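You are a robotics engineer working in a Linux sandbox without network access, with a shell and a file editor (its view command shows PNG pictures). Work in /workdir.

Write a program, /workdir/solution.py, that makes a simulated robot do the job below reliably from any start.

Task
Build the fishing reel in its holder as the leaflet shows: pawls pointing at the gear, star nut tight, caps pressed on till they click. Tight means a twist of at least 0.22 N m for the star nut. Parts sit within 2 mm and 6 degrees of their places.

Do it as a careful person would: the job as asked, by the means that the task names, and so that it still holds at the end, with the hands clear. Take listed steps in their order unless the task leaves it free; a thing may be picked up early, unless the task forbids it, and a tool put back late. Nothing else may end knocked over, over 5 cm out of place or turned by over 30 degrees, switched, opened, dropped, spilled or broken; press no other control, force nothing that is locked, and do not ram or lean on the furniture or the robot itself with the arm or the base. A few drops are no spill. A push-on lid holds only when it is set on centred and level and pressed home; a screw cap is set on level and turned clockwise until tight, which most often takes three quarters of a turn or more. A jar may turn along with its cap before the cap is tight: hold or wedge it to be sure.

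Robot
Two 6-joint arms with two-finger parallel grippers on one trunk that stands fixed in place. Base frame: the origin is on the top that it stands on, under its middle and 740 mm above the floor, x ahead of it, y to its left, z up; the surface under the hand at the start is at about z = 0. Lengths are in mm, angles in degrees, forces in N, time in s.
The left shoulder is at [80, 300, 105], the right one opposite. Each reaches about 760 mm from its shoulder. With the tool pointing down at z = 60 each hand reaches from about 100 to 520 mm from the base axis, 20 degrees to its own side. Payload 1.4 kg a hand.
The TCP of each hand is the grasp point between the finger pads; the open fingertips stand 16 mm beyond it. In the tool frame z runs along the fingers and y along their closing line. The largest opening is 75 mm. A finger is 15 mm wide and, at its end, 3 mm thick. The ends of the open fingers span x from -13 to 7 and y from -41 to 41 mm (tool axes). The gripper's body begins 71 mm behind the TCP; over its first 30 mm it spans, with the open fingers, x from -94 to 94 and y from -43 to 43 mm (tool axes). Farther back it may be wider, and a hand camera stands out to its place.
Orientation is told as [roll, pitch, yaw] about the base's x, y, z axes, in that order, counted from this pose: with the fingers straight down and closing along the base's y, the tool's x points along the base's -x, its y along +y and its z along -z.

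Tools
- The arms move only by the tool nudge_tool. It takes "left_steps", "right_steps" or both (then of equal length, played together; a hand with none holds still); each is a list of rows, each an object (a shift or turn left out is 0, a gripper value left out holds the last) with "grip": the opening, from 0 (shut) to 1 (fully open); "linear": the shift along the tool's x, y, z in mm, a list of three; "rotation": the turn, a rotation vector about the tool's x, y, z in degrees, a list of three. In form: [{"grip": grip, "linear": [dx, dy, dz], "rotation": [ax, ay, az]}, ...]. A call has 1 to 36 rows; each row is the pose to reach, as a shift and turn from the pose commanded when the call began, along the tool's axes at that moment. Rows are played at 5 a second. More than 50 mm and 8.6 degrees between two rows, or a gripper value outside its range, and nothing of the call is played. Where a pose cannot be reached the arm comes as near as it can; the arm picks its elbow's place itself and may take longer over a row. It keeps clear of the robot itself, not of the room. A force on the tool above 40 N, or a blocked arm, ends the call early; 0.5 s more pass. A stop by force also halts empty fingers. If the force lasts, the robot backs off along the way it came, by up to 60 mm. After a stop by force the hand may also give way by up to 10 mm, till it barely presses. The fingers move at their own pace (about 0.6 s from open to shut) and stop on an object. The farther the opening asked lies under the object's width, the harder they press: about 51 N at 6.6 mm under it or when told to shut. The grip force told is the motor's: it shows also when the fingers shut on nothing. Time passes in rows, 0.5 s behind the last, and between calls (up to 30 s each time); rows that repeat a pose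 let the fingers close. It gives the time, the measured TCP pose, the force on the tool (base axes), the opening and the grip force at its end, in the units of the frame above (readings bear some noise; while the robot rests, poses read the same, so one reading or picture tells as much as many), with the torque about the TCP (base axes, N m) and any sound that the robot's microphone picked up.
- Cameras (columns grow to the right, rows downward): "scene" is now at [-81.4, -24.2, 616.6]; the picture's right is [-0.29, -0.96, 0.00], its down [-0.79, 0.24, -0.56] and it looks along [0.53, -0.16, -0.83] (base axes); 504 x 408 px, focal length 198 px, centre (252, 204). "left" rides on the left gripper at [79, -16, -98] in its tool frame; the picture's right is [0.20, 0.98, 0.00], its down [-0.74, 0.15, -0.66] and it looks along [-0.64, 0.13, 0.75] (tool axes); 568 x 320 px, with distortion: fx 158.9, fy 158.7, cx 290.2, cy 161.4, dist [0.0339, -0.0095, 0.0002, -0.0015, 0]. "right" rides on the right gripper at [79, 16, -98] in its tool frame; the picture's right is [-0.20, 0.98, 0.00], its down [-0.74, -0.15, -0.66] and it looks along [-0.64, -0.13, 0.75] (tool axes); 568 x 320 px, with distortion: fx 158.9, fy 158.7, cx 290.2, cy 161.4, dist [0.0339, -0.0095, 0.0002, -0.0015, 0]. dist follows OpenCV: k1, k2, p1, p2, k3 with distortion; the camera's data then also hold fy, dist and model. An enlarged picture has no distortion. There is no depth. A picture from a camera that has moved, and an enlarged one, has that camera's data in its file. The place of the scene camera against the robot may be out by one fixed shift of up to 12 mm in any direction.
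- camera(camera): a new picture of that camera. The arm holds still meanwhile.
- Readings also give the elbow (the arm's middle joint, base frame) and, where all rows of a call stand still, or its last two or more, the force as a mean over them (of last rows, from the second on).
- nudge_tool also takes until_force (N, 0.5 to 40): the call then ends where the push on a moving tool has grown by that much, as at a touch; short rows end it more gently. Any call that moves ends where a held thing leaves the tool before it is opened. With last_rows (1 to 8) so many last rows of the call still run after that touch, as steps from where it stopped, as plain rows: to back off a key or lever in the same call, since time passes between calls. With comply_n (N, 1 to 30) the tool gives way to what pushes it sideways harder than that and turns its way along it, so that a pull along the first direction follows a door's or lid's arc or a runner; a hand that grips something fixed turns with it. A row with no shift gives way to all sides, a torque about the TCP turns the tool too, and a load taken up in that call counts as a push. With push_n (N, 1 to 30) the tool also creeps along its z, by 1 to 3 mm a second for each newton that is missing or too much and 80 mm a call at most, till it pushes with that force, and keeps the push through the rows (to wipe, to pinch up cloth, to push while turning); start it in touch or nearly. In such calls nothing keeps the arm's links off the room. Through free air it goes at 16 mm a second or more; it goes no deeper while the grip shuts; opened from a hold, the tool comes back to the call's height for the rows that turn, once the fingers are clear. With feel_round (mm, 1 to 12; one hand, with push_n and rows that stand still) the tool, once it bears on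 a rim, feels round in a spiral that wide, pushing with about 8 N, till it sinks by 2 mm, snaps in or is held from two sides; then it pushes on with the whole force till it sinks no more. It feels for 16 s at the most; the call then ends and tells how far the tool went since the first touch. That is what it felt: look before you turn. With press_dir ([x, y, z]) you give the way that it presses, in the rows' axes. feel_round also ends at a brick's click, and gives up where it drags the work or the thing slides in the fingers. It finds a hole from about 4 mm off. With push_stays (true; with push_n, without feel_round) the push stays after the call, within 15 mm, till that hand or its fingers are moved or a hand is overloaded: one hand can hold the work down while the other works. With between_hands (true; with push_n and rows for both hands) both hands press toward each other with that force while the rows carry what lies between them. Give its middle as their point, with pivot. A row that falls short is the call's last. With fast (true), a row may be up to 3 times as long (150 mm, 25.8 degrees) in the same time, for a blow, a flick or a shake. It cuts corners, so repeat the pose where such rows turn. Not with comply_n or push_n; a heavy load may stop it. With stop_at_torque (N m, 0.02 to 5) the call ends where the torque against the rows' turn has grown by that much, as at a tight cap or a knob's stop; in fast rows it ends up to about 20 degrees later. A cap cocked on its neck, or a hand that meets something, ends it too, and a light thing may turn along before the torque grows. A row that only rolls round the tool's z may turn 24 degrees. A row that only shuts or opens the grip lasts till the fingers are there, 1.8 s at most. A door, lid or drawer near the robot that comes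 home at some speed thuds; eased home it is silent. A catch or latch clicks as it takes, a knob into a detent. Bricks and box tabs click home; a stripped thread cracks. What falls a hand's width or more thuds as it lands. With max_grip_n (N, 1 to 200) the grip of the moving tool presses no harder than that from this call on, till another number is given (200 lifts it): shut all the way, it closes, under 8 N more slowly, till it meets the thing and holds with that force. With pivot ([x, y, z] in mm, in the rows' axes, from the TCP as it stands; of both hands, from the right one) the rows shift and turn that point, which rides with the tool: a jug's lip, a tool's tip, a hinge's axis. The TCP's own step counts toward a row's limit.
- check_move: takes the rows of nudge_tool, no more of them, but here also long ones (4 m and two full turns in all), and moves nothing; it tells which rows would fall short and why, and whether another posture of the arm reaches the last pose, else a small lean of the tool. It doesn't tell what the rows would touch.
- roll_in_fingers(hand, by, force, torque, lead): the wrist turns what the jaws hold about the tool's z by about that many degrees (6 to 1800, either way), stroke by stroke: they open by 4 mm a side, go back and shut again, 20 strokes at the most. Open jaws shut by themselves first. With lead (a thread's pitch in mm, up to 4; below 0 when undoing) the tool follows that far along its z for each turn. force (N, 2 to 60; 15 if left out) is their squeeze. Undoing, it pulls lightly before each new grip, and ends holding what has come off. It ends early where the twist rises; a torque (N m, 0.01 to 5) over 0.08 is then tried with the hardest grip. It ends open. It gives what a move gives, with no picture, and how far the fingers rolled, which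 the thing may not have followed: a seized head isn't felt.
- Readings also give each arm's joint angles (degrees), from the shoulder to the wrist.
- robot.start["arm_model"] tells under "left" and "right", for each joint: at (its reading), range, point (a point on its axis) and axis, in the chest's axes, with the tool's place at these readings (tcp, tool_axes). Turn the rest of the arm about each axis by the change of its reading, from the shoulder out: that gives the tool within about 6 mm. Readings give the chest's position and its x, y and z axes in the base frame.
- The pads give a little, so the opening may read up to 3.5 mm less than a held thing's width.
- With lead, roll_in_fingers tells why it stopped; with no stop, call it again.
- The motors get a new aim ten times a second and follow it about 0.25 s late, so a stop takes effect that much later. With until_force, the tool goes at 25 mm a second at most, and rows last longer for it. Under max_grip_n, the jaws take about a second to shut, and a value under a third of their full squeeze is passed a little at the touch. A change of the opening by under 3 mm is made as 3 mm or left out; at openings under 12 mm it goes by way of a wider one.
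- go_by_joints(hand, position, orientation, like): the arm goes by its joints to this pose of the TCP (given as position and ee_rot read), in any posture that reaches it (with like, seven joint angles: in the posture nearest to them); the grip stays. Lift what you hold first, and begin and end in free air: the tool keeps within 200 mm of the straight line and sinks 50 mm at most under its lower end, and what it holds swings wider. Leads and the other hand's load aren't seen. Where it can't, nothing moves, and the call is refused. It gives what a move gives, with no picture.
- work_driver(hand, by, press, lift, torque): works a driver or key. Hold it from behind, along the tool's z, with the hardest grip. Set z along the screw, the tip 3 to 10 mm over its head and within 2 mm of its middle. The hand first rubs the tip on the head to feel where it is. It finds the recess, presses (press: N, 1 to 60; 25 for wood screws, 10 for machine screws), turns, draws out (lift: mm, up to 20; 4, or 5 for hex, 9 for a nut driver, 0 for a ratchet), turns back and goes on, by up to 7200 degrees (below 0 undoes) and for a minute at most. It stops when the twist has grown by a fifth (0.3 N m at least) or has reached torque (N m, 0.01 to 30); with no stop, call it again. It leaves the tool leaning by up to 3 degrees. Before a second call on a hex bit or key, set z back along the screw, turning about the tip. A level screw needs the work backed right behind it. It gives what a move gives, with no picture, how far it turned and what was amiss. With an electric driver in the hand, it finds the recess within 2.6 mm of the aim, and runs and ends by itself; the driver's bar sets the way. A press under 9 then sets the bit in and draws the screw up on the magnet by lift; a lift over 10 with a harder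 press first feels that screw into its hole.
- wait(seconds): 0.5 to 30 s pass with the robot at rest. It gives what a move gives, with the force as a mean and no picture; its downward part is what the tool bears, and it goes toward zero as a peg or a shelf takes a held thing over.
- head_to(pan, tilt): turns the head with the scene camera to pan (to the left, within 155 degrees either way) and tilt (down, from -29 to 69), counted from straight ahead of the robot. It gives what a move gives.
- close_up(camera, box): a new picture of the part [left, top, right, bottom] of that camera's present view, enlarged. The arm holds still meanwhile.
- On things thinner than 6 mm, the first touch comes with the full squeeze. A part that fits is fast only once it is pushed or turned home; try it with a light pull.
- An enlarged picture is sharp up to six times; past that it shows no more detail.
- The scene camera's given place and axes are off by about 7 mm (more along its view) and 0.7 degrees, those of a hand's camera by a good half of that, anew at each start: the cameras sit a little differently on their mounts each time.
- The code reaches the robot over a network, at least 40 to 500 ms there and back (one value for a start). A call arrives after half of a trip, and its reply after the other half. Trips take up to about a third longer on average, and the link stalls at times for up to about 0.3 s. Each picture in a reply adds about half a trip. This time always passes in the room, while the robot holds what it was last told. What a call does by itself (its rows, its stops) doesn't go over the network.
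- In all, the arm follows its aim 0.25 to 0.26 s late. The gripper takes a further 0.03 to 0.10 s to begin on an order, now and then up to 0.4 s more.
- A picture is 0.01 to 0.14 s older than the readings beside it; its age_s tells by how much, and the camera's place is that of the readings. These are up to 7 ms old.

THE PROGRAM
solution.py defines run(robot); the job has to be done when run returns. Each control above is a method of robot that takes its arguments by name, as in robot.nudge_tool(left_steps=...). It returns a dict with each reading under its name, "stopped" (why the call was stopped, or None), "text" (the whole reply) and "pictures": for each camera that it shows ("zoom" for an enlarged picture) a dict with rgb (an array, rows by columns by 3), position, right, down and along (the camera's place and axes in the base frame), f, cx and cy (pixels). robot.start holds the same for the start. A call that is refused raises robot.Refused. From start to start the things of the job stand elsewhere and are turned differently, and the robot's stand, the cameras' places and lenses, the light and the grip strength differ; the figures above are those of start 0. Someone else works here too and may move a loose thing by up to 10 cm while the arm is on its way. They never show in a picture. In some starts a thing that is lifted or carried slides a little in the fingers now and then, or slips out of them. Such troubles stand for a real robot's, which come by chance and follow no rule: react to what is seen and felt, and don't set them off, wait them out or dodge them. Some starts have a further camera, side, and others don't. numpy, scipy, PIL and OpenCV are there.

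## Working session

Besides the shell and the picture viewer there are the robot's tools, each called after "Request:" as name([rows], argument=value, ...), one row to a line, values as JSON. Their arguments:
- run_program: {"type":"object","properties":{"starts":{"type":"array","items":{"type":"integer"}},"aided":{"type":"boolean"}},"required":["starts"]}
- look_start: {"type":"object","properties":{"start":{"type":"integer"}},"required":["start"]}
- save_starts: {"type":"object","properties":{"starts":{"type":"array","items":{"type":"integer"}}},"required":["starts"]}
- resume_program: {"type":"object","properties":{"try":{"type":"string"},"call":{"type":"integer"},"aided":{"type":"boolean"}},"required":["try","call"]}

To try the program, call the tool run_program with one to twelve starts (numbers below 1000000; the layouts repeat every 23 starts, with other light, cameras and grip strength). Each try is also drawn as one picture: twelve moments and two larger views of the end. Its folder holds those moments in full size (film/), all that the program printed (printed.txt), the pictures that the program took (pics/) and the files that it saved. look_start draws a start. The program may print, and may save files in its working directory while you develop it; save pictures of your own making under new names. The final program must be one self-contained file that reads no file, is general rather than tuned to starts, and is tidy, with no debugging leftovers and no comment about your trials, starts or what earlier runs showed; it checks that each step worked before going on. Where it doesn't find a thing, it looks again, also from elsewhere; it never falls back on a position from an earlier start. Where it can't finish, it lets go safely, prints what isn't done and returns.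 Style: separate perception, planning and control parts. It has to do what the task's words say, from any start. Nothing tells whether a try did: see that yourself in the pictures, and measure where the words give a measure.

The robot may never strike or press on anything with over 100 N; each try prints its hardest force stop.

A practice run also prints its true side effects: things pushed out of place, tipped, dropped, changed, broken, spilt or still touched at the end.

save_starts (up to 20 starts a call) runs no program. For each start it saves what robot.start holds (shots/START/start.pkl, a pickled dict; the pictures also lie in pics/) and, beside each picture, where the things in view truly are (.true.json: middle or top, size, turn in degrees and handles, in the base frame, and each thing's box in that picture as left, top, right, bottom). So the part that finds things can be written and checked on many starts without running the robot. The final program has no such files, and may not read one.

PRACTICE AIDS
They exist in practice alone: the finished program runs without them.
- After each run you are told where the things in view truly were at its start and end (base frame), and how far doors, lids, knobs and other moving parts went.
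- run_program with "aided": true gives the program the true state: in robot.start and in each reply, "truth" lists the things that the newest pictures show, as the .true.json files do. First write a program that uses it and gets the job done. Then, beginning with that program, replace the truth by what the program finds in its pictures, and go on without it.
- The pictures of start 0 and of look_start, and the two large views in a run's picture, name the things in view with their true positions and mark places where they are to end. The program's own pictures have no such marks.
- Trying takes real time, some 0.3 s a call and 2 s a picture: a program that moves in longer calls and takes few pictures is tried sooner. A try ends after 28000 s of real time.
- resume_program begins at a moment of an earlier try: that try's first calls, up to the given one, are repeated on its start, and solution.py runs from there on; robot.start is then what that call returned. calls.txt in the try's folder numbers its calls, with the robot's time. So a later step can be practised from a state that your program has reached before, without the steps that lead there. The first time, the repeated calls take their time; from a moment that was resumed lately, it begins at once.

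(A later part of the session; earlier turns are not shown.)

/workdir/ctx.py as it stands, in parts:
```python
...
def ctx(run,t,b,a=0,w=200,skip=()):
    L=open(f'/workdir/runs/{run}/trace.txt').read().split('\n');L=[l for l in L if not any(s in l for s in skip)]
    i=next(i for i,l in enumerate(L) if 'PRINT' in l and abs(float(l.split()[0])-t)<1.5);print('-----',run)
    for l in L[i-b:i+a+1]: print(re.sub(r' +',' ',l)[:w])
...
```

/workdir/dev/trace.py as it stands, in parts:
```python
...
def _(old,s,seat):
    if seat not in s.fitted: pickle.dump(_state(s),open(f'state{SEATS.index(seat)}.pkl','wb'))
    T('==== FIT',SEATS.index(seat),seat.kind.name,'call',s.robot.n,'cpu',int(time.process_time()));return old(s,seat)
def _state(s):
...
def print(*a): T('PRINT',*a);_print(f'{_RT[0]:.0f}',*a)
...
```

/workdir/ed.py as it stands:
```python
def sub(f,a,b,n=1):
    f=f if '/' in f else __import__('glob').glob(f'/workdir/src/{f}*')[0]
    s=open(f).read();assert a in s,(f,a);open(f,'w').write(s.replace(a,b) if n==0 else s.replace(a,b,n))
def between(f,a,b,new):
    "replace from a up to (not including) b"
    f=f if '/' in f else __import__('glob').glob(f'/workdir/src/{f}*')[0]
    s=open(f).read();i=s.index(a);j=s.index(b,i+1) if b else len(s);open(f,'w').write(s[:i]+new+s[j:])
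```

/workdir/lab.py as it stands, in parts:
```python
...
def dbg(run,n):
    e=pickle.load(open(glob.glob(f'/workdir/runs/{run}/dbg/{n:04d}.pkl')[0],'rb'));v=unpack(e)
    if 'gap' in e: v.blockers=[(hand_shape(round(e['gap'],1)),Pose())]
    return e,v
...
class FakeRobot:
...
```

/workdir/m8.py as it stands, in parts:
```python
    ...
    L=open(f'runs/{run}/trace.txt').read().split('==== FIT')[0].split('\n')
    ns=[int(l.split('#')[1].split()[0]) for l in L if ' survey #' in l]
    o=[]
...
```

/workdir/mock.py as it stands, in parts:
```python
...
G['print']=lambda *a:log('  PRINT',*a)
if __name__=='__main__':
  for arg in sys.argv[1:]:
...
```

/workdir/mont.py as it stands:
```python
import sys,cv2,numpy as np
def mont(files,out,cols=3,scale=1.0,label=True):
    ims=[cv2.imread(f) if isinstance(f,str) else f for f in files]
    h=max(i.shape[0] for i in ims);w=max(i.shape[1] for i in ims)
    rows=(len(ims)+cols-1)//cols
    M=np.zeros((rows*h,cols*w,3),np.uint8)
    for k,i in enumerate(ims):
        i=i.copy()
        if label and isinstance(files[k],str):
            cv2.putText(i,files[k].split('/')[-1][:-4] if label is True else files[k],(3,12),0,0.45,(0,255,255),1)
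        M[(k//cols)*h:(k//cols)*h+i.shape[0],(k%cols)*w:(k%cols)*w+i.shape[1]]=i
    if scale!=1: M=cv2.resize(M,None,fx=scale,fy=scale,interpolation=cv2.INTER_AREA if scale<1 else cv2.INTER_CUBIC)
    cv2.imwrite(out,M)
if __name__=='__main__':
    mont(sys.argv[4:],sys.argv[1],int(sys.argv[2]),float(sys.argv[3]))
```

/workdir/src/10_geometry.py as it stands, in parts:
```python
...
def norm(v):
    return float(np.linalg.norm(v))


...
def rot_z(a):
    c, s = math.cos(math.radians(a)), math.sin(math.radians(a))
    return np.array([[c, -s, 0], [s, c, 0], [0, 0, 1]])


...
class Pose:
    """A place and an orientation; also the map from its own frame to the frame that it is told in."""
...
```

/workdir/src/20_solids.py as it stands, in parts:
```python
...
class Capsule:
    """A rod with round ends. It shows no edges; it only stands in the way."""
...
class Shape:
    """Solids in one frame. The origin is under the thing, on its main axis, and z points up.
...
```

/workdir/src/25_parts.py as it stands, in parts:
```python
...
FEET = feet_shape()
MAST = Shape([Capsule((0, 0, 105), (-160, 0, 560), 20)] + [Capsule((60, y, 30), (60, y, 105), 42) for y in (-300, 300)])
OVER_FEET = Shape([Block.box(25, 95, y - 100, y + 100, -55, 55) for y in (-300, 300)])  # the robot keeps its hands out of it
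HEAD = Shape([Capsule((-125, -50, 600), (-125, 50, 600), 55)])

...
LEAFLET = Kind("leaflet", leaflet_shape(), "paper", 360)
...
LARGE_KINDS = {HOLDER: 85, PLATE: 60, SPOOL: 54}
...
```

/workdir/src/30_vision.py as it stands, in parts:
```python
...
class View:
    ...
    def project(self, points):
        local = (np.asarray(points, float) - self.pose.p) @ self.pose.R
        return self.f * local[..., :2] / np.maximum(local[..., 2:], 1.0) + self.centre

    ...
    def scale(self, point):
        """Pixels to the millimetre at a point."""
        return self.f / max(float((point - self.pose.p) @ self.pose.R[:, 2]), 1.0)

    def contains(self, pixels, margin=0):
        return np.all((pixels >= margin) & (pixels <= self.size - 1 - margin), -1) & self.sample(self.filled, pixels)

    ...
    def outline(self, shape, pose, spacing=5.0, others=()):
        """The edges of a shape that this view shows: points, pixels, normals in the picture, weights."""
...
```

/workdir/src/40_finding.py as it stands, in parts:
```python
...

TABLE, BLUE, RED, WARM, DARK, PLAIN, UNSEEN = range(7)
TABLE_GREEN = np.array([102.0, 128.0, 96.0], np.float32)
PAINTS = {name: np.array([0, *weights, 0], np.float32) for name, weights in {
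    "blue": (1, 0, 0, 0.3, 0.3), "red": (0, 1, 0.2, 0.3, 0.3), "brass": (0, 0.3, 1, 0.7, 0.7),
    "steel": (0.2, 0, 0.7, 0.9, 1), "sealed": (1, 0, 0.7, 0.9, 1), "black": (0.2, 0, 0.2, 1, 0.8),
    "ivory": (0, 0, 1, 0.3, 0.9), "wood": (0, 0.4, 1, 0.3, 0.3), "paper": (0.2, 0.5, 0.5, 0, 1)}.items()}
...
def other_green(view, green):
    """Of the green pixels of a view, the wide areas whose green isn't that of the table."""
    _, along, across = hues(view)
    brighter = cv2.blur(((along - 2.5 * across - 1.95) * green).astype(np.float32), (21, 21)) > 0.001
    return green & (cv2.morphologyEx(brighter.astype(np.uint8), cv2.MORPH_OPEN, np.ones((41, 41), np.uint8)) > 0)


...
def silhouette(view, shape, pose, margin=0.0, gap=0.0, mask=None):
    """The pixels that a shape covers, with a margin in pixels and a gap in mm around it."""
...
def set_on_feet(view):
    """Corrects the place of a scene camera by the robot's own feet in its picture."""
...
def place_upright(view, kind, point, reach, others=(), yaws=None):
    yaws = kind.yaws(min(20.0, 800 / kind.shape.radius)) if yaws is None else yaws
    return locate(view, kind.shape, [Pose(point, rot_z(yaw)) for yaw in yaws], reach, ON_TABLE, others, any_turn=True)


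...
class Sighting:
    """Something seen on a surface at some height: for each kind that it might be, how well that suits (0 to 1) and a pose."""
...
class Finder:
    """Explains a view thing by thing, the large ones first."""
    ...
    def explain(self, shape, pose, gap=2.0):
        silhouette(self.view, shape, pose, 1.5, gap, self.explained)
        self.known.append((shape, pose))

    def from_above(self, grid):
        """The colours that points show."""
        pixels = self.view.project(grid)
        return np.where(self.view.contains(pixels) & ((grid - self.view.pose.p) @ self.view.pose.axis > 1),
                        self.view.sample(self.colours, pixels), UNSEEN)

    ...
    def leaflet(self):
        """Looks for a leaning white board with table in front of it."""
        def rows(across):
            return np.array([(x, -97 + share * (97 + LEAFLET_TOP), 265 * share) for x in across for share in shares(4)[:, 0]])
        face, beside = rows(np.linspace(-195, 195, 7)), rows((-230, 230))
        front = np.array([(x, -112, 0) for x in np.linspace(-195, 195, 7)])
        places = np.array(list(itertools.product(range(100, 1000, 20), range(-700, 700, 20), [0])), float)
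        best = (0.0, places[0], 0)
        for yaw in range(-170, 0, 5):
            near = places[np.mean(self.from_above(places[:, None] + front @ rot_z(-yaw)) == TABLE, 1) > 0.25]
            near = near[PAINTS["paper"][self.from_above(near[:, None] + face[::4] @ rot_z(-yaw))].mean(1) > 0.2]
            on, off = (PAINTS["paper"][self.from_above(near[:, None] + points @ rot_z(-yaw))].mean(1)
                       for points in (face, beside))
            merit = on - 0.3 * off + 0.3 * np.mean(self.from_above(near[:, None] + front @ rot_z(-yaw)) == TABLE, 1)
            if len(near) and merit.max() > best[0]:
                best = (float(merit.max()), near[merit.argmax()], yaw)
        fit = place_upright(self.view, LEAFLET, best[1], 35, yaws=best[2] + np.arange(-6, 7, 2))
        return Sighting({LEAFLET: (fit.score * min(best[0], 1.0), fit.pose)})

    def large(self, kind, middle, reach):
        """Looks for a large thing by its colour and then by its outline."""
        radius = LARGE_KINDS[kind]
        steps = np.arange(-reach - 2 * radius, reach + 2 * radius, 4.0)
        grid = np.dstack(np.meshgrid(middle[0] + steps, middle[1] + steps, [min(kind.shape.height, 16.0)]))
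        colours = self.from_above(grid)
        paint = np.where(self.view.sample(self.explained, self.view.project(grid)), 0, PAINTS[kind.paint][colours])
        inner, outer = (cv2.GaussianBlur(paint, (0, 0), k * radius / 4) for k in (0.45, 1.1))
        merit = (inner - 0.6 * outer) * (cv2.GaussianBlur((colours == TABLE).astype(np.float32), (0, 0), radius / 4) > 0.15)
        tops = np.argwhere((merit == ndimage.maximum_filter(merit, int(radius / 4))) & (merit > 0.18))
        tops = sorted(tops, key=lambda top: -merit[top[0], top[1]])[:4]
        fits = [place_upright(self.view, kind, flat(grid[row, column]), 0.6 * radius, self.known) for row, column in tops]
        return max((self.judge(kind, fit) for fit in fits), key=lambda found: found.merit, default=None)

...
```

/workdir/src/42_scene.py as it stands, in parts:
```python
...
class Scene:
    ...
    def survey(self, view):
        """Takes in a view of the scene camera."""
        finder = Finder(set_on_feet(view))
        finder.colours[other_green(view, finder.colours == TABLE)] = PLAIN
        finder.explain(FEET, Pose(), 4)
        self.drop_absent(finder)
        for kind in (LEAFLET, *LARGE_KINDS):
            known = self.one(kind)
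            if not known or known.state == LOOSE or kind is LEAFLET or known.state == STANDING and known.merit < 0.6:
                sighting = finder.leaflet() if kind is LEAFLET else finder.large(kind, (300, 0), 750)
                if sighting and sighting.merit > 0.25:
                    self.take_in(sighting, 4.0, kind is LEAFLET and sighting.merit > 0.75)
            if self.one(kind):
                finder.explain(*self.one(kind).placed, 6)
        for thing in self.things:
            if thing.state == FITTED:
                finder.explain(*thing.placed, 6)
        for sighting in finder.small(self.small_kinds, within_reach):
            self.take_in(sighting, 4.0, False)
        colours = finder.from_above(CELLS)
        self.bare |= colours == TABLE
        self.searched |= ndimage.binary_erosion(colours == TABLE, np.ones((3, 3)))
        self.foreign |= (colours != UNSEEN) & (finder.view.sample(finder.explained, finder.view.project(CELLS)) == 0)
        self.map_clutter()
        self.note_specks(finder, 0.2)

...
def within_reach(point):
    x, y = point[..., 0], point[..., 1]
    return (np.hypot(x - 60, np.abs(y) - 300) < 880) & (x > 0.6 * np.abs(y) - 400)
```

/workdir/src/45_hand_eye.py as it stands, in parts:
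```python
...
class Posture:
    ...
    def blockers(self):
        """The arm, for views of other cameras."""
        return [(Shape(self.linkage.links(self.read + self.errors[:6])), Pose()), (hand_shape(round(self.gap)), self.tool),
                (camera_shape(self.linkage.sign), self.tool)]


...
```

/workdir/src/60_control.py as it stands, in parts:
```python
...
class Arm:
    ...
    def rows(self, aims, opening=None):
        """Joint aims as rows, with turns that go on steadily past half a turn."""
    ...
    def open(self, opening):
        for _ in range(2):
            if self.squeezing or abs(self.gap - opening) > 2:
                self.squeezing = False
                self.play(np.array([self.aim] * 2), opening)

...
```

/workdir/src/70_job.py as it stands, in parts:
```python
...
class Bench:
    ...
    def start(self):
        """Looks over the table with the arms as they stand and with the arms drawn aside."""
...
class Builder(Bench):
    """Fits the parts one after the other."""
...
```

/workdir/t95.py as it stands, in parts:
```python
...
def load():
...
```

View /workdir/v/a.png

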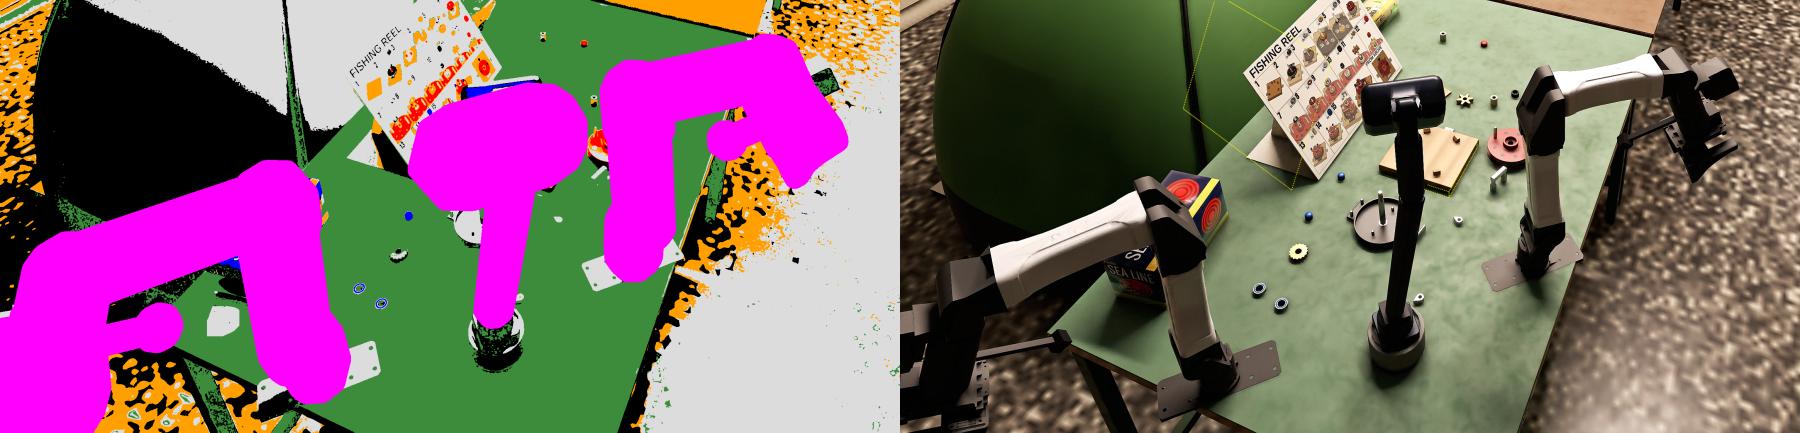

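```bash
cd /workdir && cat > m13.py <<'E'
from lab import *
seen={}
for d in sorted(glob.glob('runs/0[2-9][0-9]_start*/dbg/0001.pkl')):
    run=d.split('/')[1];s=int(run.split('start')[1].split('_')[0]);e=pickle.load(open(d,'rb'))
    if e['tag']=='survey' and 'qs' in e: seen[s]=(run,e['pose'][0].round(),round(e['f']))
for s in sorted(seen,key=lambda s:(s%23,s)):
    if seen[s][1][2]>700: print(s%23,seen[s])
print(len(seen))
for s in range(23):
    st=pickle.load(open(f'shots/{s}/start.pkl','rb'));print(s,'head' if 'head pan, tilt' in st else np.round(st['pictures']['scene']['position']),list(st['pictures']),end='; ')
E
python3 m13.py
```

```text
3 ('037_start3', array([-173.,  610., 1358.]), 1279)
4 ('037_start4', array([ 523., 1071., 1501.]), 1428)
5 ('038_start74', array([-1187.,   308.,  1329.]), 2465)
7 ('039_start53', array([2344., -115., 1312.]), 1796)
8 ('042_start123', array([-2560.,  -269.,  1594.]), 3363)
9 ('038_start78', array([1814.,  470., 1366.]), 1914)
9 ('042_start124', array([2319.,  506., 1348.]), 2651)
10 ('043_start148', array([1020., 1651., 1351.]), 2389)
12 ('032_start58', array([1564.,  700., 1597.]), 1622)
13 ('039_start59', array([ 631., 1879., 1396.]), 2457)
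13 ('041_start105', array([ 909., 1178., 1345.]), 1728)
14 ('042_start129', array([-872., -841., 1420.]), 3363)
15 ('031_start15', array([-546., -130., 1425.]), 1343)
15 ('043_start153', array([-783.,  179., 1284.]), 1928)
16 ('038_start85', array([ -69., 1916., 1507.]), 3363)
21 ('042_start136', array([-1096.,   448.,  1264.]), 3363)
83
0 head ['scene', 'right', 'left']; 1 head ['scene', 'right', 'left']; 2 head ['scene', 'right', 'left', 'side']; 3 [-173.  610. 1358.] ['scene', 'right', 'left', 'side']; 4 [ 523. 1071. 1501.] ['scene', 'right', 'left', 'side']; 5 head ['scene', 'right', 'left']; 6 head ['scene', 'right', 'left']; 7 head ['scene', 'right', 'left']; 8 head ['scene', 'right', 'left']; 9 head ['scene', 'right', 'left']; 10 head ['scene', 'right', 'left']; 11 head ['scene', 'right', 'left']; 12 head ['scene', 'right', 'left']; 13 head ['scene', 'right', 'left']; 14 head ['scene', 'right', 'left', 'side']; 15 [-546. -130. 1425.] ['scene', 'right', 'left', 'side']; 16 head ['scene', 'right', 'left', 'side']; 17 head ['scene', 'right', 'left']; 18 head ['scene', 'right', 'left', 'side']; 19 head ['scene', 'right', 'left']; 20 head ['scene', 'right', 'left']; 21 head ['scene', 'right', 'left']; 22 head ['scene', 'right', 'left']; 
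```

```bash
cd /workdir && cat > m14.py <<'E'
from lab import *
R='037_start3 037_start4 038_start74 039_start53 042_start123 038_start78 042_start124 043_start148 032_start58 039_start59 041_start105 042_start129 031_start15 043_start153 038_start85 042_start136'.split()
def surveys(run):
    L=open(f'runs/{run}/trace.txt').read().split('==== FIT')[0].split('\n')
    return [int(l.split('#')[1].split()[0]) for l in L if ' survey #' in l][:2]
if __name__=='__main__':
  ims=[]
  for run in R:
    e,v=dbg(run,surveys(run)[-1]);w=set_on_feet(v);c=np.array([-110,0,590.]);px=w.project(c);k=1.0/w.scale(c)*1.2
    M=np.array([[k,0,200-k*px[0]],[0,k,150-k*px[1]]]);im=cv2.warpAffine(w.rgb[:,:,::-1],M,(400,300));im=(255*(im/255)**.6).astype('u1')
    for sh in (HEAD,MAST):
        m=cv2.warpAffine(silhouette(w,sh,Pose()),M,(400,300));cs,_=cv2.findContours(m,0,1);cv2.drawContours(im,cs,-1,(0,255,255),1)
    cv2.putText(im,run+str(w.pose.p.round()),(3,12),0,.45,(0,255,255))
    if w.contains(px[None])[0]: ims.append(im)
  mont(ims,'v/a.png',4)
E
python3 m14.py
```

```text
(no output)
```

View /workdir/v/a.png

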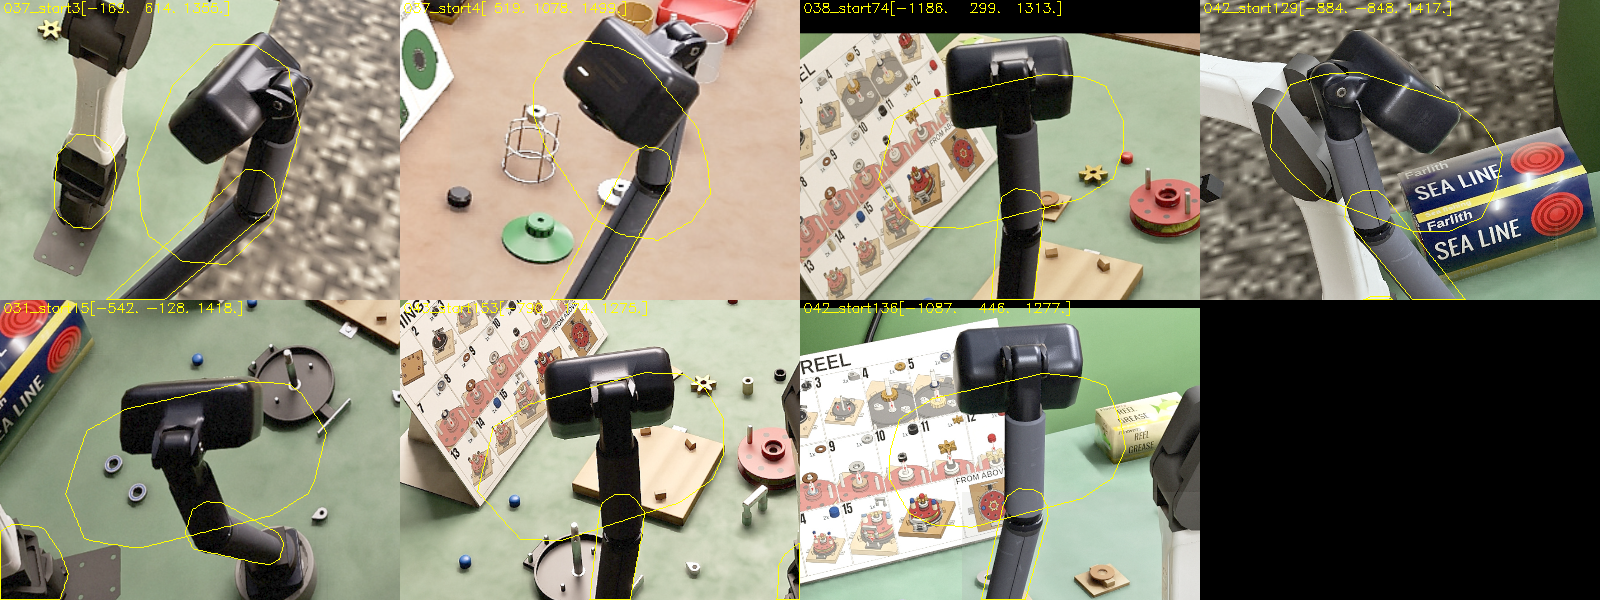

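```bash
cd /workdir && cat > m15.py <<'E'
from m14 import *
from scipy.optimize import least_squares
rs='037_start3 037_start4 038_start74 042_start129 031_start15 043_start153 042_start136'.split()
P={'head':[(237,97),(232,82),(210,78),(197,90),(190,118),(210,92),(220,68)],'hinge':[(290,92),(282,42),(214,78),(140,85),(173,148),(215,100),(225,62)],'bend':[(255,213),(252,185),(220,233),(177,228),(205,228),(222,238),(225,220)]}
W=[set_on_feet(dbg(r,surveys(r)[-1])[1]) for r in rs];c=np.array([-110,0,590.])
def pr(w,p): return (w.project(p)-w.project(c))*1.2/w.scale(c)+[200,150]
for k,px in P.items():
    r=least_squares(lambda p:np.concatenate([pr(w,p)-q for w,q in zip(W,px)]),c,loss='soft_l1');print(k,r.x,r.fun.round())
H=Shape([Capsule((-107,-26,647),(-107,26,647),38),Capsule((-160,0,550),(-140,0,660),20)])
ims=[]
for w in W:
    px=w.project(c);k=1.0/w.scale(c)*1.2
    M=np.array([[k,0,200-k*px[0]],[0,k,150-k*px[1]]]);im=cv2.warpAffine(w.rgb[:,:,::-1],M,(400,300));im=(255*(im/255)**.6).astype('u1')
    for sh in (H,MAST):
      for a,col in (((0,0),(0,255,255)),((2,9),(0,0,255))):
        m=cv2.warpAffine(silhouette(w,sh,Pose(),*a),M,(400,300));cs,_=cv2.findContours(m,0,1);cv2.drawContours(im,cs,-1,col,1)
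    ims.append(im)
mont(ims,'v/a.png',4)
E
python3 m15.py
```

```text
head [-126.49   -7.35  665.  ] [ -0.  -5.  -4. -14.  -0.   2. -23.  -1.   3.   5.  -0.  -0.  -3.  10.]
hinge [-163.56    0.32  690.37] [ -2.   1.  -3.  -2.  -0.  -2. -13.  -0.   5.   9.  -1.  -0.   4.  12.]
bend [-163.97    2.42  543.78] [-1. -5. -0. -0.  0. -1. -9.  1.  5. 12. -2. -2. -1. 10.]
```

```bash
cd /workdir && python3 - <<'E'
from ed import *
sub('25','HEAD = Shape([Capsule((-125, -50, 600), (-125, 50, 600), 55)])','HEAD = Shape([Capsule((-125, -22, 665), (-125, 22, 665), 40), Capsule((-163, 0, 545), (-163, 0, 690), 20)])')
sub('40','TABLE, BLUE, RED, WARM, DARK, PLAIN, UNSEEN = range(7)','TABLE, BLUE, RED, WARM, DARK, PLAIN, GREEN, UNSEEN = range(8)')
sub('40','np.array([0, *weights, 0], np.float32)','np.array([0, *weights, 0, 0], np.float32)')
sub('42','finder.colours == TABLE)] = PLAIN','finder.colours == TABLE)] = GREEN')
between('40','''        face, beside = rows(np.linspace(-195, 195, 7)), rows((-230, 230))''','''    def large(self''','''
        def share(places, yaw, points, paint):
            colours = self.from_above(places[:, None] + points @ rot_z(-yaw))
            return paint[colours].sum(1) / (0.8 * np.sum(colours != UNSEEN, 1) + 0.2 * len(points))

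        face, beside = rows(np.linspace(-195, 195, 7)), rows((-230, 230))
        front, bare = np.array([(x, -112, 0) for x in np.linspace(-195, 195, 7)]), np.arange(UNSEEN + 1) == TABLE
        places = np.array(list(itertools.product(range(100, 1000, 20), range(-700, 700, 20), [0])), float)
        guesses, found = [], []
        for yaw in range(-170, 0, 5):
            near = places[share(places, yaw, front, bare) > 0.25]
            near = near[share(near, yaw, face[::4], PAINTS["paper"]) > 0.2]
            merits = (share(near, yaw, face, PAINTS["paper"]) - 0.3 * share(near, yaw, beside, PAINTS["paper"])
                      + 0.3 * share(near, yaw, front, bare))
            guesses += [(merits[k], near[k], yaw) for k in np.argsort(merits)[-20:]]
        while guesses and len(found) < 6 and not any(sighting.merit > 0.6 for sighting in found):
            merit, place, yaw = max(guesses, key=lambda guess: guess[0])
            guesses = [guess for guess in guesses if norm(guess[1] - place) > 35 or abs(guess[2] - yaw) > 6]
            fit = place_upright(self.view, LEAFLET, place, 35, yaws=yaw + np.arange(-6, 7, 2))
            found.append(Sighting({LEAFLET: (fit.score * min(merit, 1.0), fit.pose)}))
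        return max(found, key=lambda sighting: sighting.merit, default=None)

''')
sub('40','''& (merit > 0.18))''','''& (merit > 0.18) & within_reach(grid))''')
E
cat > m16.py <<'E'
from m14 import *
seen={}
for d in sorted(glob.glob('runs/0[2-9][0-9]_start*/dbg/0001.pkl')):
    run=d.split('/')[1];s=int(run.split('start')[1].split('_')[0]);e=pickle.load(open(d,'rb'))
    if e['tag']=='survey' and 'qs' in e and len(surveys(run))==2: seen[s]=run
part=int(sys.argv[1])
for s in sorted(seen,key=lambda s:(s%23,s))[part::2]:
    if len(sys.argv)>2 and seen[s] not in R: continue
    run=seen[s];b=Builder(FakeRobot(s%23));o=[]
    for n in surveys(run):
        e,v=dbg(run,n)
        for a in b.arms: a.posture.read=e['qs'][a.side]
        v.blockers=[(MAST,Pose())]+[x for a in b.arms for x in a.posture.blockers()]+[(HEAD,Pose())]*int(v.pose.p[2]>800)
        F=Finder(set_on_feet(v));F.colours[other_green(v,F.colours==TABLE)]=GREEN;F.explain(FEET,Pose(),4);t0=time.time()
        l=F.leaflet();o.append('%.2f %4d %4d %4d'%(l.merit,*l.pose.p[:2],l.pose.yaw) if l else None)
        if n>1:
            F.explain(LEAFLET.shape,l.pose,6)
            for k in LARGE_KINDS:
                h=F.large(k,(300,0),750);o.append('%.2f %4d %4d'%(h.merit,*h.pose.p[:2]) if h else None)
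                if h and h.merit>.25: F.explain(k.shape,h.pose,6)
    print('%2d %3d'%(s%23,s),'F' if v.pose.p[2]>800 else 'h',*o,sep=' | ',flush=True)
E
export OMP_NUM_THREADS=1; (python3 m16.py 0 > v/l0.txt & python3 m16.py 1 > v/l1.txt; wait); sort -n v/l0.txt v/l1.txt
```

```text
 0   0 | h | 0.94  645   35  -47 | 0.94  645   35  -47 | 0.62  401 -209 | 0.71  188  -73 | 0.14  475  353
 0  46 | h | 0.92  641   35  -46 | 0.94  646   35  -47 | 0.65  402 -210 | 0.60  188  -73 | 0.13  476  357
 0  69 | h | 0.94  646   35  -47 | 0.95  645   34  -47 | 0.63  401 -209 | 0.72  187  -73 | 0.11  391  288
 0  92 | h | 0.92  648   36  -47 | 0.92  647   35  -47 | 0.64  402 -210 | 0.60  187  -73 | 0.11  480  353
 0 138 | h | 0.91  647   36  -47 | 0.93  647   35  -47 | 0.64  402 -210 | 0.61  188  -73 | 0.12  481  353
 1   1 | h | 0.95  620 -237  -91 | 0.95  629 -237  -91 | 0.69  286 -180 | 0.69  142  -62 | 0.13  638  187
 1  24 | h | 0.94  628 -237  -92 | 0.94  628 -238  -91 | 0.68  286 -180 | 0.68  142  -62 | 0.17  648  172
 1  47 | h | 0.87  620 -237  -91 | 0.92  630 -238  -92 | 0.64  287 -181 | 0.66  142  -62 | 0.14  647  171
 1 116 | h | 0.92  627 -238  -92 | 0.94  629 -237  -91 | 0.69  286 -180 | 0.71  142  -61 | 0.15  642  169
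 2   2 | h | 0.88  504 -106 -136 | 0.86  504 -106 -136 | 0.75  287  166 | 0.53  377  308 | 0.59  -78  -99
 2  71 | h | 0.92  504 -105 -136 | 0.87  503 -106 -136 | 0.68  287  166 | 0.68  378  309 | 0.50  -79  -99
 2  94 | h | 0.89  503 -106 -136 | 0.87  504 -107 -136 | 0.68  288  166 | 0.63  377  308 | 0.56  -78  -99
 3   3 | F | 0.96  625 -150  -89 | 0.95  625 -151  -89 | 0.68  285 -182 | 0.16  209  558 | 0.61  439 -223
 3  49 | h | 0.94  621 -146  -88 | 0.93  624 -145  -88 | 0.68  286 -180 | 0.73  172   53 | 0.62  439 -221
 3  95 | h | 0.93  630 -145  -88 | 0.95  630 -145  -88 | 0.69  286 -180 | 0.74  172   53 | 0.63  439 -221
 3 141 | h | 0.92  629 -144  -88 | 0.95  629 -145  -88 | 0.71  286 -180 | 0.73  172   53 | 0.62  439 -222
 4   4 | F | 0.95  581  -78 -133 | 0.95  580  -78 -133 | 0.68  355  163 | 0.74  781  301 | 0.32  133   74
 4  50 | h | 0.91  588  -70 -132 | 0.90  589  -71 -132 | 0.69  358  166 | 0.43  779  304 | 0.72  134   76
 4 119 | h | 0.88  587  -71 -132 | 0.89  589  -71 -132 | 0.69  359  166 | 0.42  779  303 | 0.73  134   76
 4 142 | h | 0.91  587  -70 -132 | 0.88  589  -71 -132 | 0.67  358  166 | 0.48  780  304 | 0.72  134   76
 5   5 | h | 0.95  671  -11  -46 | 0.93  670  -12  -46 | 0.61  402 -209 | 0.57  188 -127 | 0.14  473  351
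 5  28 | h | 0.94  671  -12  -46 | 0.96  663  -11  -46 | 0.67  402 -209 | 0.58  188 -127 | 0.08  388  289
 5  51 | h | 0.94  671  -11  -46 | 0.94  671  -12  -46 | 0.63  402 -210 | 0.58  188 -127 | 0.14  476  353
 5  74 | F | 0.96  676  -15  -46 | 0.96  676  -15  -46 | 0.49  402 -210 | 0.52  188 -127 | 0.57  511 -410
 5  97 | h | 0.94  672  -12  -46 | 0.94  672  -12  -46 | 0.59  402 -210 | 0.58  188 -127 | 0.15  476  355
 5 143 | h | 0.95  672  -12  -46 | 0.95  671  -12  -46 | 0.67  402 -210 | 0.60  188 -127 | 0.14  477  356
 6   6 | h | 0.97  639  113  -91 | 0.90  641  112  -91 | 0.74  286  120 | 0.66  276  296 | 0.75  296 -263
 6  52 | h | 0.95  640  113  -91 | 0.89  640  112  -91 | 0.70  286  120 | 0.64  276  296 | 0.69  296 -263
 6 121 | h | 0.97  639  113  -91 | 0.89  639  112  -91 | 0.72  286  120 | 0.62  276  296 | 0.72  296 -263
 7   7 | h | 0.90  603  -63 -130 | 0.88  603  -63 -130 | 0.70  359  166 | 0.53  787  312 | 0.70  172  192
 7  53 | F | 0.44  694 -644 -135 | 0.26  482  608 -128 | 0.51  354  166 | 0.15  466 -122 | 0.50  170  192
 7  76 | h | 0.91  602  -62 -130 | 0.88  602  -64 -130 | 0.65  358  166 | 0.51  789  313 | 0.62  172  192
 7  99 | h | 0.91  601  -63 -130 | 0.89  604  -64 -130 | 0.67  358  166 | 0.51  782  310 | 0.69  172  192
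 7 122 | h | 0.91  597  -63 -131 | 0.91  607  -62 -131 | 0.69  359  166 | 0.54  789  313 | 0.69  172  192
 7 145 | h | 0.88  602  -63 -130 | 0.88  603  -64 -130 | 0.70  359  166 | 0.46  779  310 | 0.70  173  192
 7 168 | h | 0.88  602  -63 -130 | 0.87  604  -63 -130 | 0.67  358  166 | 0.53  784  311 | 0.66  173  192
 8   8 | h | 0.94  612 -198  -88 | 0.94  613 -198  -88 | 0.69  286 -180 | 0.71  258   32 | 0.14  648  172
 8 123 | F | 0.94  605 -198  -88 | 0.85  608 -124  -88 | 0.60  285 -180 | 0.13 -288 -151 | 0.52  107 -467
 9   9 | h | 0.89  554 -114 -139 | 0.90  554 -114 -139 | 0.68  358  166 | 0.44  293  386 | 0.72  166   74
 9  55 | h | 0.88  555 -114 -139 | 0.89  556 -115 -139 | 0.70  359  166 | 0.50  293  385 | 0.71  166   74
 9  78 | F | 0.80  540 -117 -139 | 0.85  538 -119 -139 | 0.67  351  165 | 0.68  289  385 | 0.60  162   74
 9 101 | h | 0.89  555 -114 -139 | 0.85  554 -114 -139 | 0.70  359  166 | 0.49  293  385 | 0.71  166   74
 9 124 | F | 0.80  572  -94 -139 | 0.72  475 -177 -139 | 0.66  351  164 | 0.69  288  384 | 0.57  162   74
10  10 | h | 0.93  592  -18 -132 | 0.94  592  -19 -132 | 0.63  358  237 | 0.62  292  395 | 0.67  197  113
10 148 | F | 0.95  581  -32 -132 | 0.94  580  -33 -132 | 0.58  352  231 | 0.60  288  390 | 0.57  194  110
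11  11 | h | 0.90  599  -64 -134 | 0.90  600  -65 -134 | 0.71  359  166 | 0.67  270  338 | 0.76  124  106
11 103 | h | 0.91  600  -64 -134 | 0.89  600  -65 -134 | 0.71  359  166 | 0.67  271  338 | 0.75  123  106
11 126 | h | 0.92  599  -64 -134 | 0.90  599  -65 -134 | 0.71  359  166 | 0.67  271  338 | 0.75  124  106
12  12 | h | 0.91  571   -4 -134 | 0.91  572   -4 -134 | 0.71  358  237 | 0.65  646  416 | 0.74  150  110
12  58 | F | 0.88  560   -6 -135 | 0.87  560   -6 -135 | 0.67  354  235 | 0.60  644  416 | 0.60  148  109
12 127 | h | 0.89  571   -3 -134 | 0.90  572   -4 -134 | 0.68  358  237 | 0.65  645  416 | 0.73  150  110
13  13 | h | 0.92  607  -83 -135 | 0.84  604  -83 -135 | 0.67  359  166 | 0.64  483  311 | 0.70  235  265
13  59 | F | 0.95  600 -101 -136 | 0.94  599 -101 -135 | 0.63  355  160 | 0.60  481  306 | 0.61  233  262
13 105 | F | 0.96  599  -90 -135 | 0.96  598  -92 -135 | 0.67  354  162 | 0.62  481  308 | 0.62  232  262
13 128 | h | 0.89  608  -83 -134 | 0.87  609  -83 -134 | 0.71  359  166 | 0.64  483  311 | 0.68  234  265
13 151 | h | 0.91  602  -83 -135 | 0.90  603  -83 -135 | 0.67  358  166 | 0.60  484  311 | 0.65  235  265
14  14 | h | 0.96  616   68  -45 | 0.93  621   67  -45 | 0.60  402 -210 | 0.59  286  -53 | 0.11  388  287
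14  83 | h | 0.91  622   68  -45 | 0.92  622   67  -45 | 0.58  402 -210 | 0.59  286  -53 | 0.11  386  286
14 129 | F | 0.87  624   73  -46 | 0.85  624   73  -45 | 0.15 -114 -372 | 0.58  287  -51 | 0.10  408  314
15  15 | F | 0.94  652  -29  -44 | 0.94  652  -29  -44 | 0.62  401 -209 | 0.55  262  -51 | 0.16  461  343
15  61 | h | 0.94  655  -29  -44 | 0.96  653  -28  -44 | 0.67  402 -209 | 0.60  263  -51 | 0.14  477  356
15  84 | h | 0.94  655  -29  -44 | 0.95  653  -29  -44 | 0.63  402 -210 | 0.59  263  -51 | 0.10  383  286
15 153 | F | 0.90  657  -31  -44 | 0.90  657  -31  -44 | 0.14  142 -661 | 0.12   81 -520 | 0.28  345 -384
16  16 | h | 0.90  584  -20 -134 | 0.91  585  -20 -134 | 0.69  358  237 | 0.10  581 -237 | 0.68  240  133
16  85 | F | 0.90  581  -39 -136 | 0.95  581  -36 -136 | 0.62  358  231 | 0.65  515  386 | 0.54  240  129
16 108 | h | 0.92  584  -20 -135 | 0.92  586  -21 -134 | 0.66  358  237 | 0.64  513  392 | 0.68  240  133
16 154 | h | 0.92  585  -20 -134 | 0.91  585  -21 -134 | 0.65  358  237 | 0.09  867  215 | 0.70  240  133
17  17 | h | 0.93  636   30  -45 | 0.90  635   29  -45 | 0.66  402 -210 | 0.61  266  -93 | 0.10  386  286
17  63 | h | 0.93  636   29  -45 | 0.92  636   29  -45 | 0.63  402 -210 | 0.62  267  -94 | 0.17  330 -370
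17  86 | h | 0.95  635   29  -45 | 0.96  634   29  -45 | 0.65  401 -209 | 0.68  267  -93 | 0.14  336 -355
17 132 | h | 0.92  636   30  -45 | 0.91  635   29  -45 | 0.61  402 -210 | 0.62  267  -93 | 0.11  388  287
18  18 | h | 0.90  648   36  -48 | 0.93  648   36  -48 | 0.60  402 -210 | 0.61  245  -53 | 0.14  294 -313
18  87 | h | 0.92  648   37  -48 | 0.93  648   36  -48 | 0.66  402 -210 | 0.62  245  -53 | 0.12  480  352
18 156 | h | 0.93  649   37  -48 | 0.93  646   36  -47 | 0.62  402 -210 | 0.60  245  -53 | 0.60  305 -325
19  19 | h | 0.89  596   23 -139 | 0.90  596   22 -139 | 0.70  358  237 | 0.12  607 -222 | 0.71  179  169
19  88 | h | 0.91  597   23 -139 | 0.90  598   23 -139 | 0.65  358  237 | 0.11  583 -197 | 0.70  178  169
19 157 | h | 0.92  596   23 -139 | 0.93  597   23 -139 | 0.65  357  237 | 0.09  573 -200 | 0.71  179  169
20  20 | h | 0.92  643   27  -45 | 0.93  643   27  -45 | 0.59  402 -210 | 0.61  226  -52 | 0.13  473  352
20  89 | h | 0.94  644   27  -45 | 0.94  641   27  -45 | 0.66  402 -209 | 0.58  225  -51 | 0.21  265 -332
21  21 | h | 0.91  633 -140  -91 | 0.96  634 -140  -91 | 0.70  286 -180 | 0.73  187  -15 | 0.14  648  171
21 136 | F | 0.85  638 -143  -92 | 0.87  640 -143  -92 | 0.46  284 -179 | 0.67  189  -15 | 0.56  242 -691
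22  22 | h | 0.97  626  120  -88 | 0.90  624  121  -88 | 0.71  286  120 | 0.63  299  340 | 0.77  132   89
22 137 | h | 0.97  624  120  -88 | 0.87  616  121  -88 | 0.69  286  120 | 0.62  298  340 | 0.77  132   88
```

```bash
cd /workdir && for r in 039_start53 042_start123 042_start124; do grep -o "leaflet [0-9.]* \[[^]]*\]" runs/$r/trace.txt | head -2 | tr '\n' ' '; echo; done; cat > m17.py <<'E'
from m14 import *
ims=[]
for run in sys.argv[1:]:
    s=int(run.split('start')[1]);b=Builder(FakeRobot(s%23));n=surveys(run)[1]
    e,v=dbg(run,n)
    for a in b.arms: a.posture.read=e['qs'][a.side]
    v.blockers=[(MAST,Pose())]+[x for a in b.arms for x in a.posture.blockers()]+[(HEAD,Pose())]*int(v.pose.p[2]>800)
    w=set_on_feet(v);F=Finder(w);F.colours[other_green(v,F.colours==TABLE)]=GREEN;F.explain(FEET,Pose(),4)
    l=F.leaflet();im=w.rgb[:,:,::-1].copy();cs,_=cv2.findContours((F.colours==UNSEEN).astype('u1'),1,1);cv2.drawContours(im,cs,-1,(255,0,255),2)
    for u,vv in w.outline(LEAFLET.shape,l.pose,10)[1]: cv2.circle(im,(int(u),int(vv)),3,(0,255,255),-1)
    k=min(800/im.shape[1],520/im.shape[0]);ims.append(cv2.resize(im,None,fx=k,fy=k,interpolation=cv2.INTER_AREA))
mont(ims,'v/a.png',2)
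E
python3 m17.py 039_start53 042_start123 042_start124 043_start153
```

```text
leaflet 0.28 [ 483 -675] leaflet 0.28 [ 483 -675] 

leaflet 0.34 [ 575 -633] leaflet 0.36 [ 552 -660] 
```

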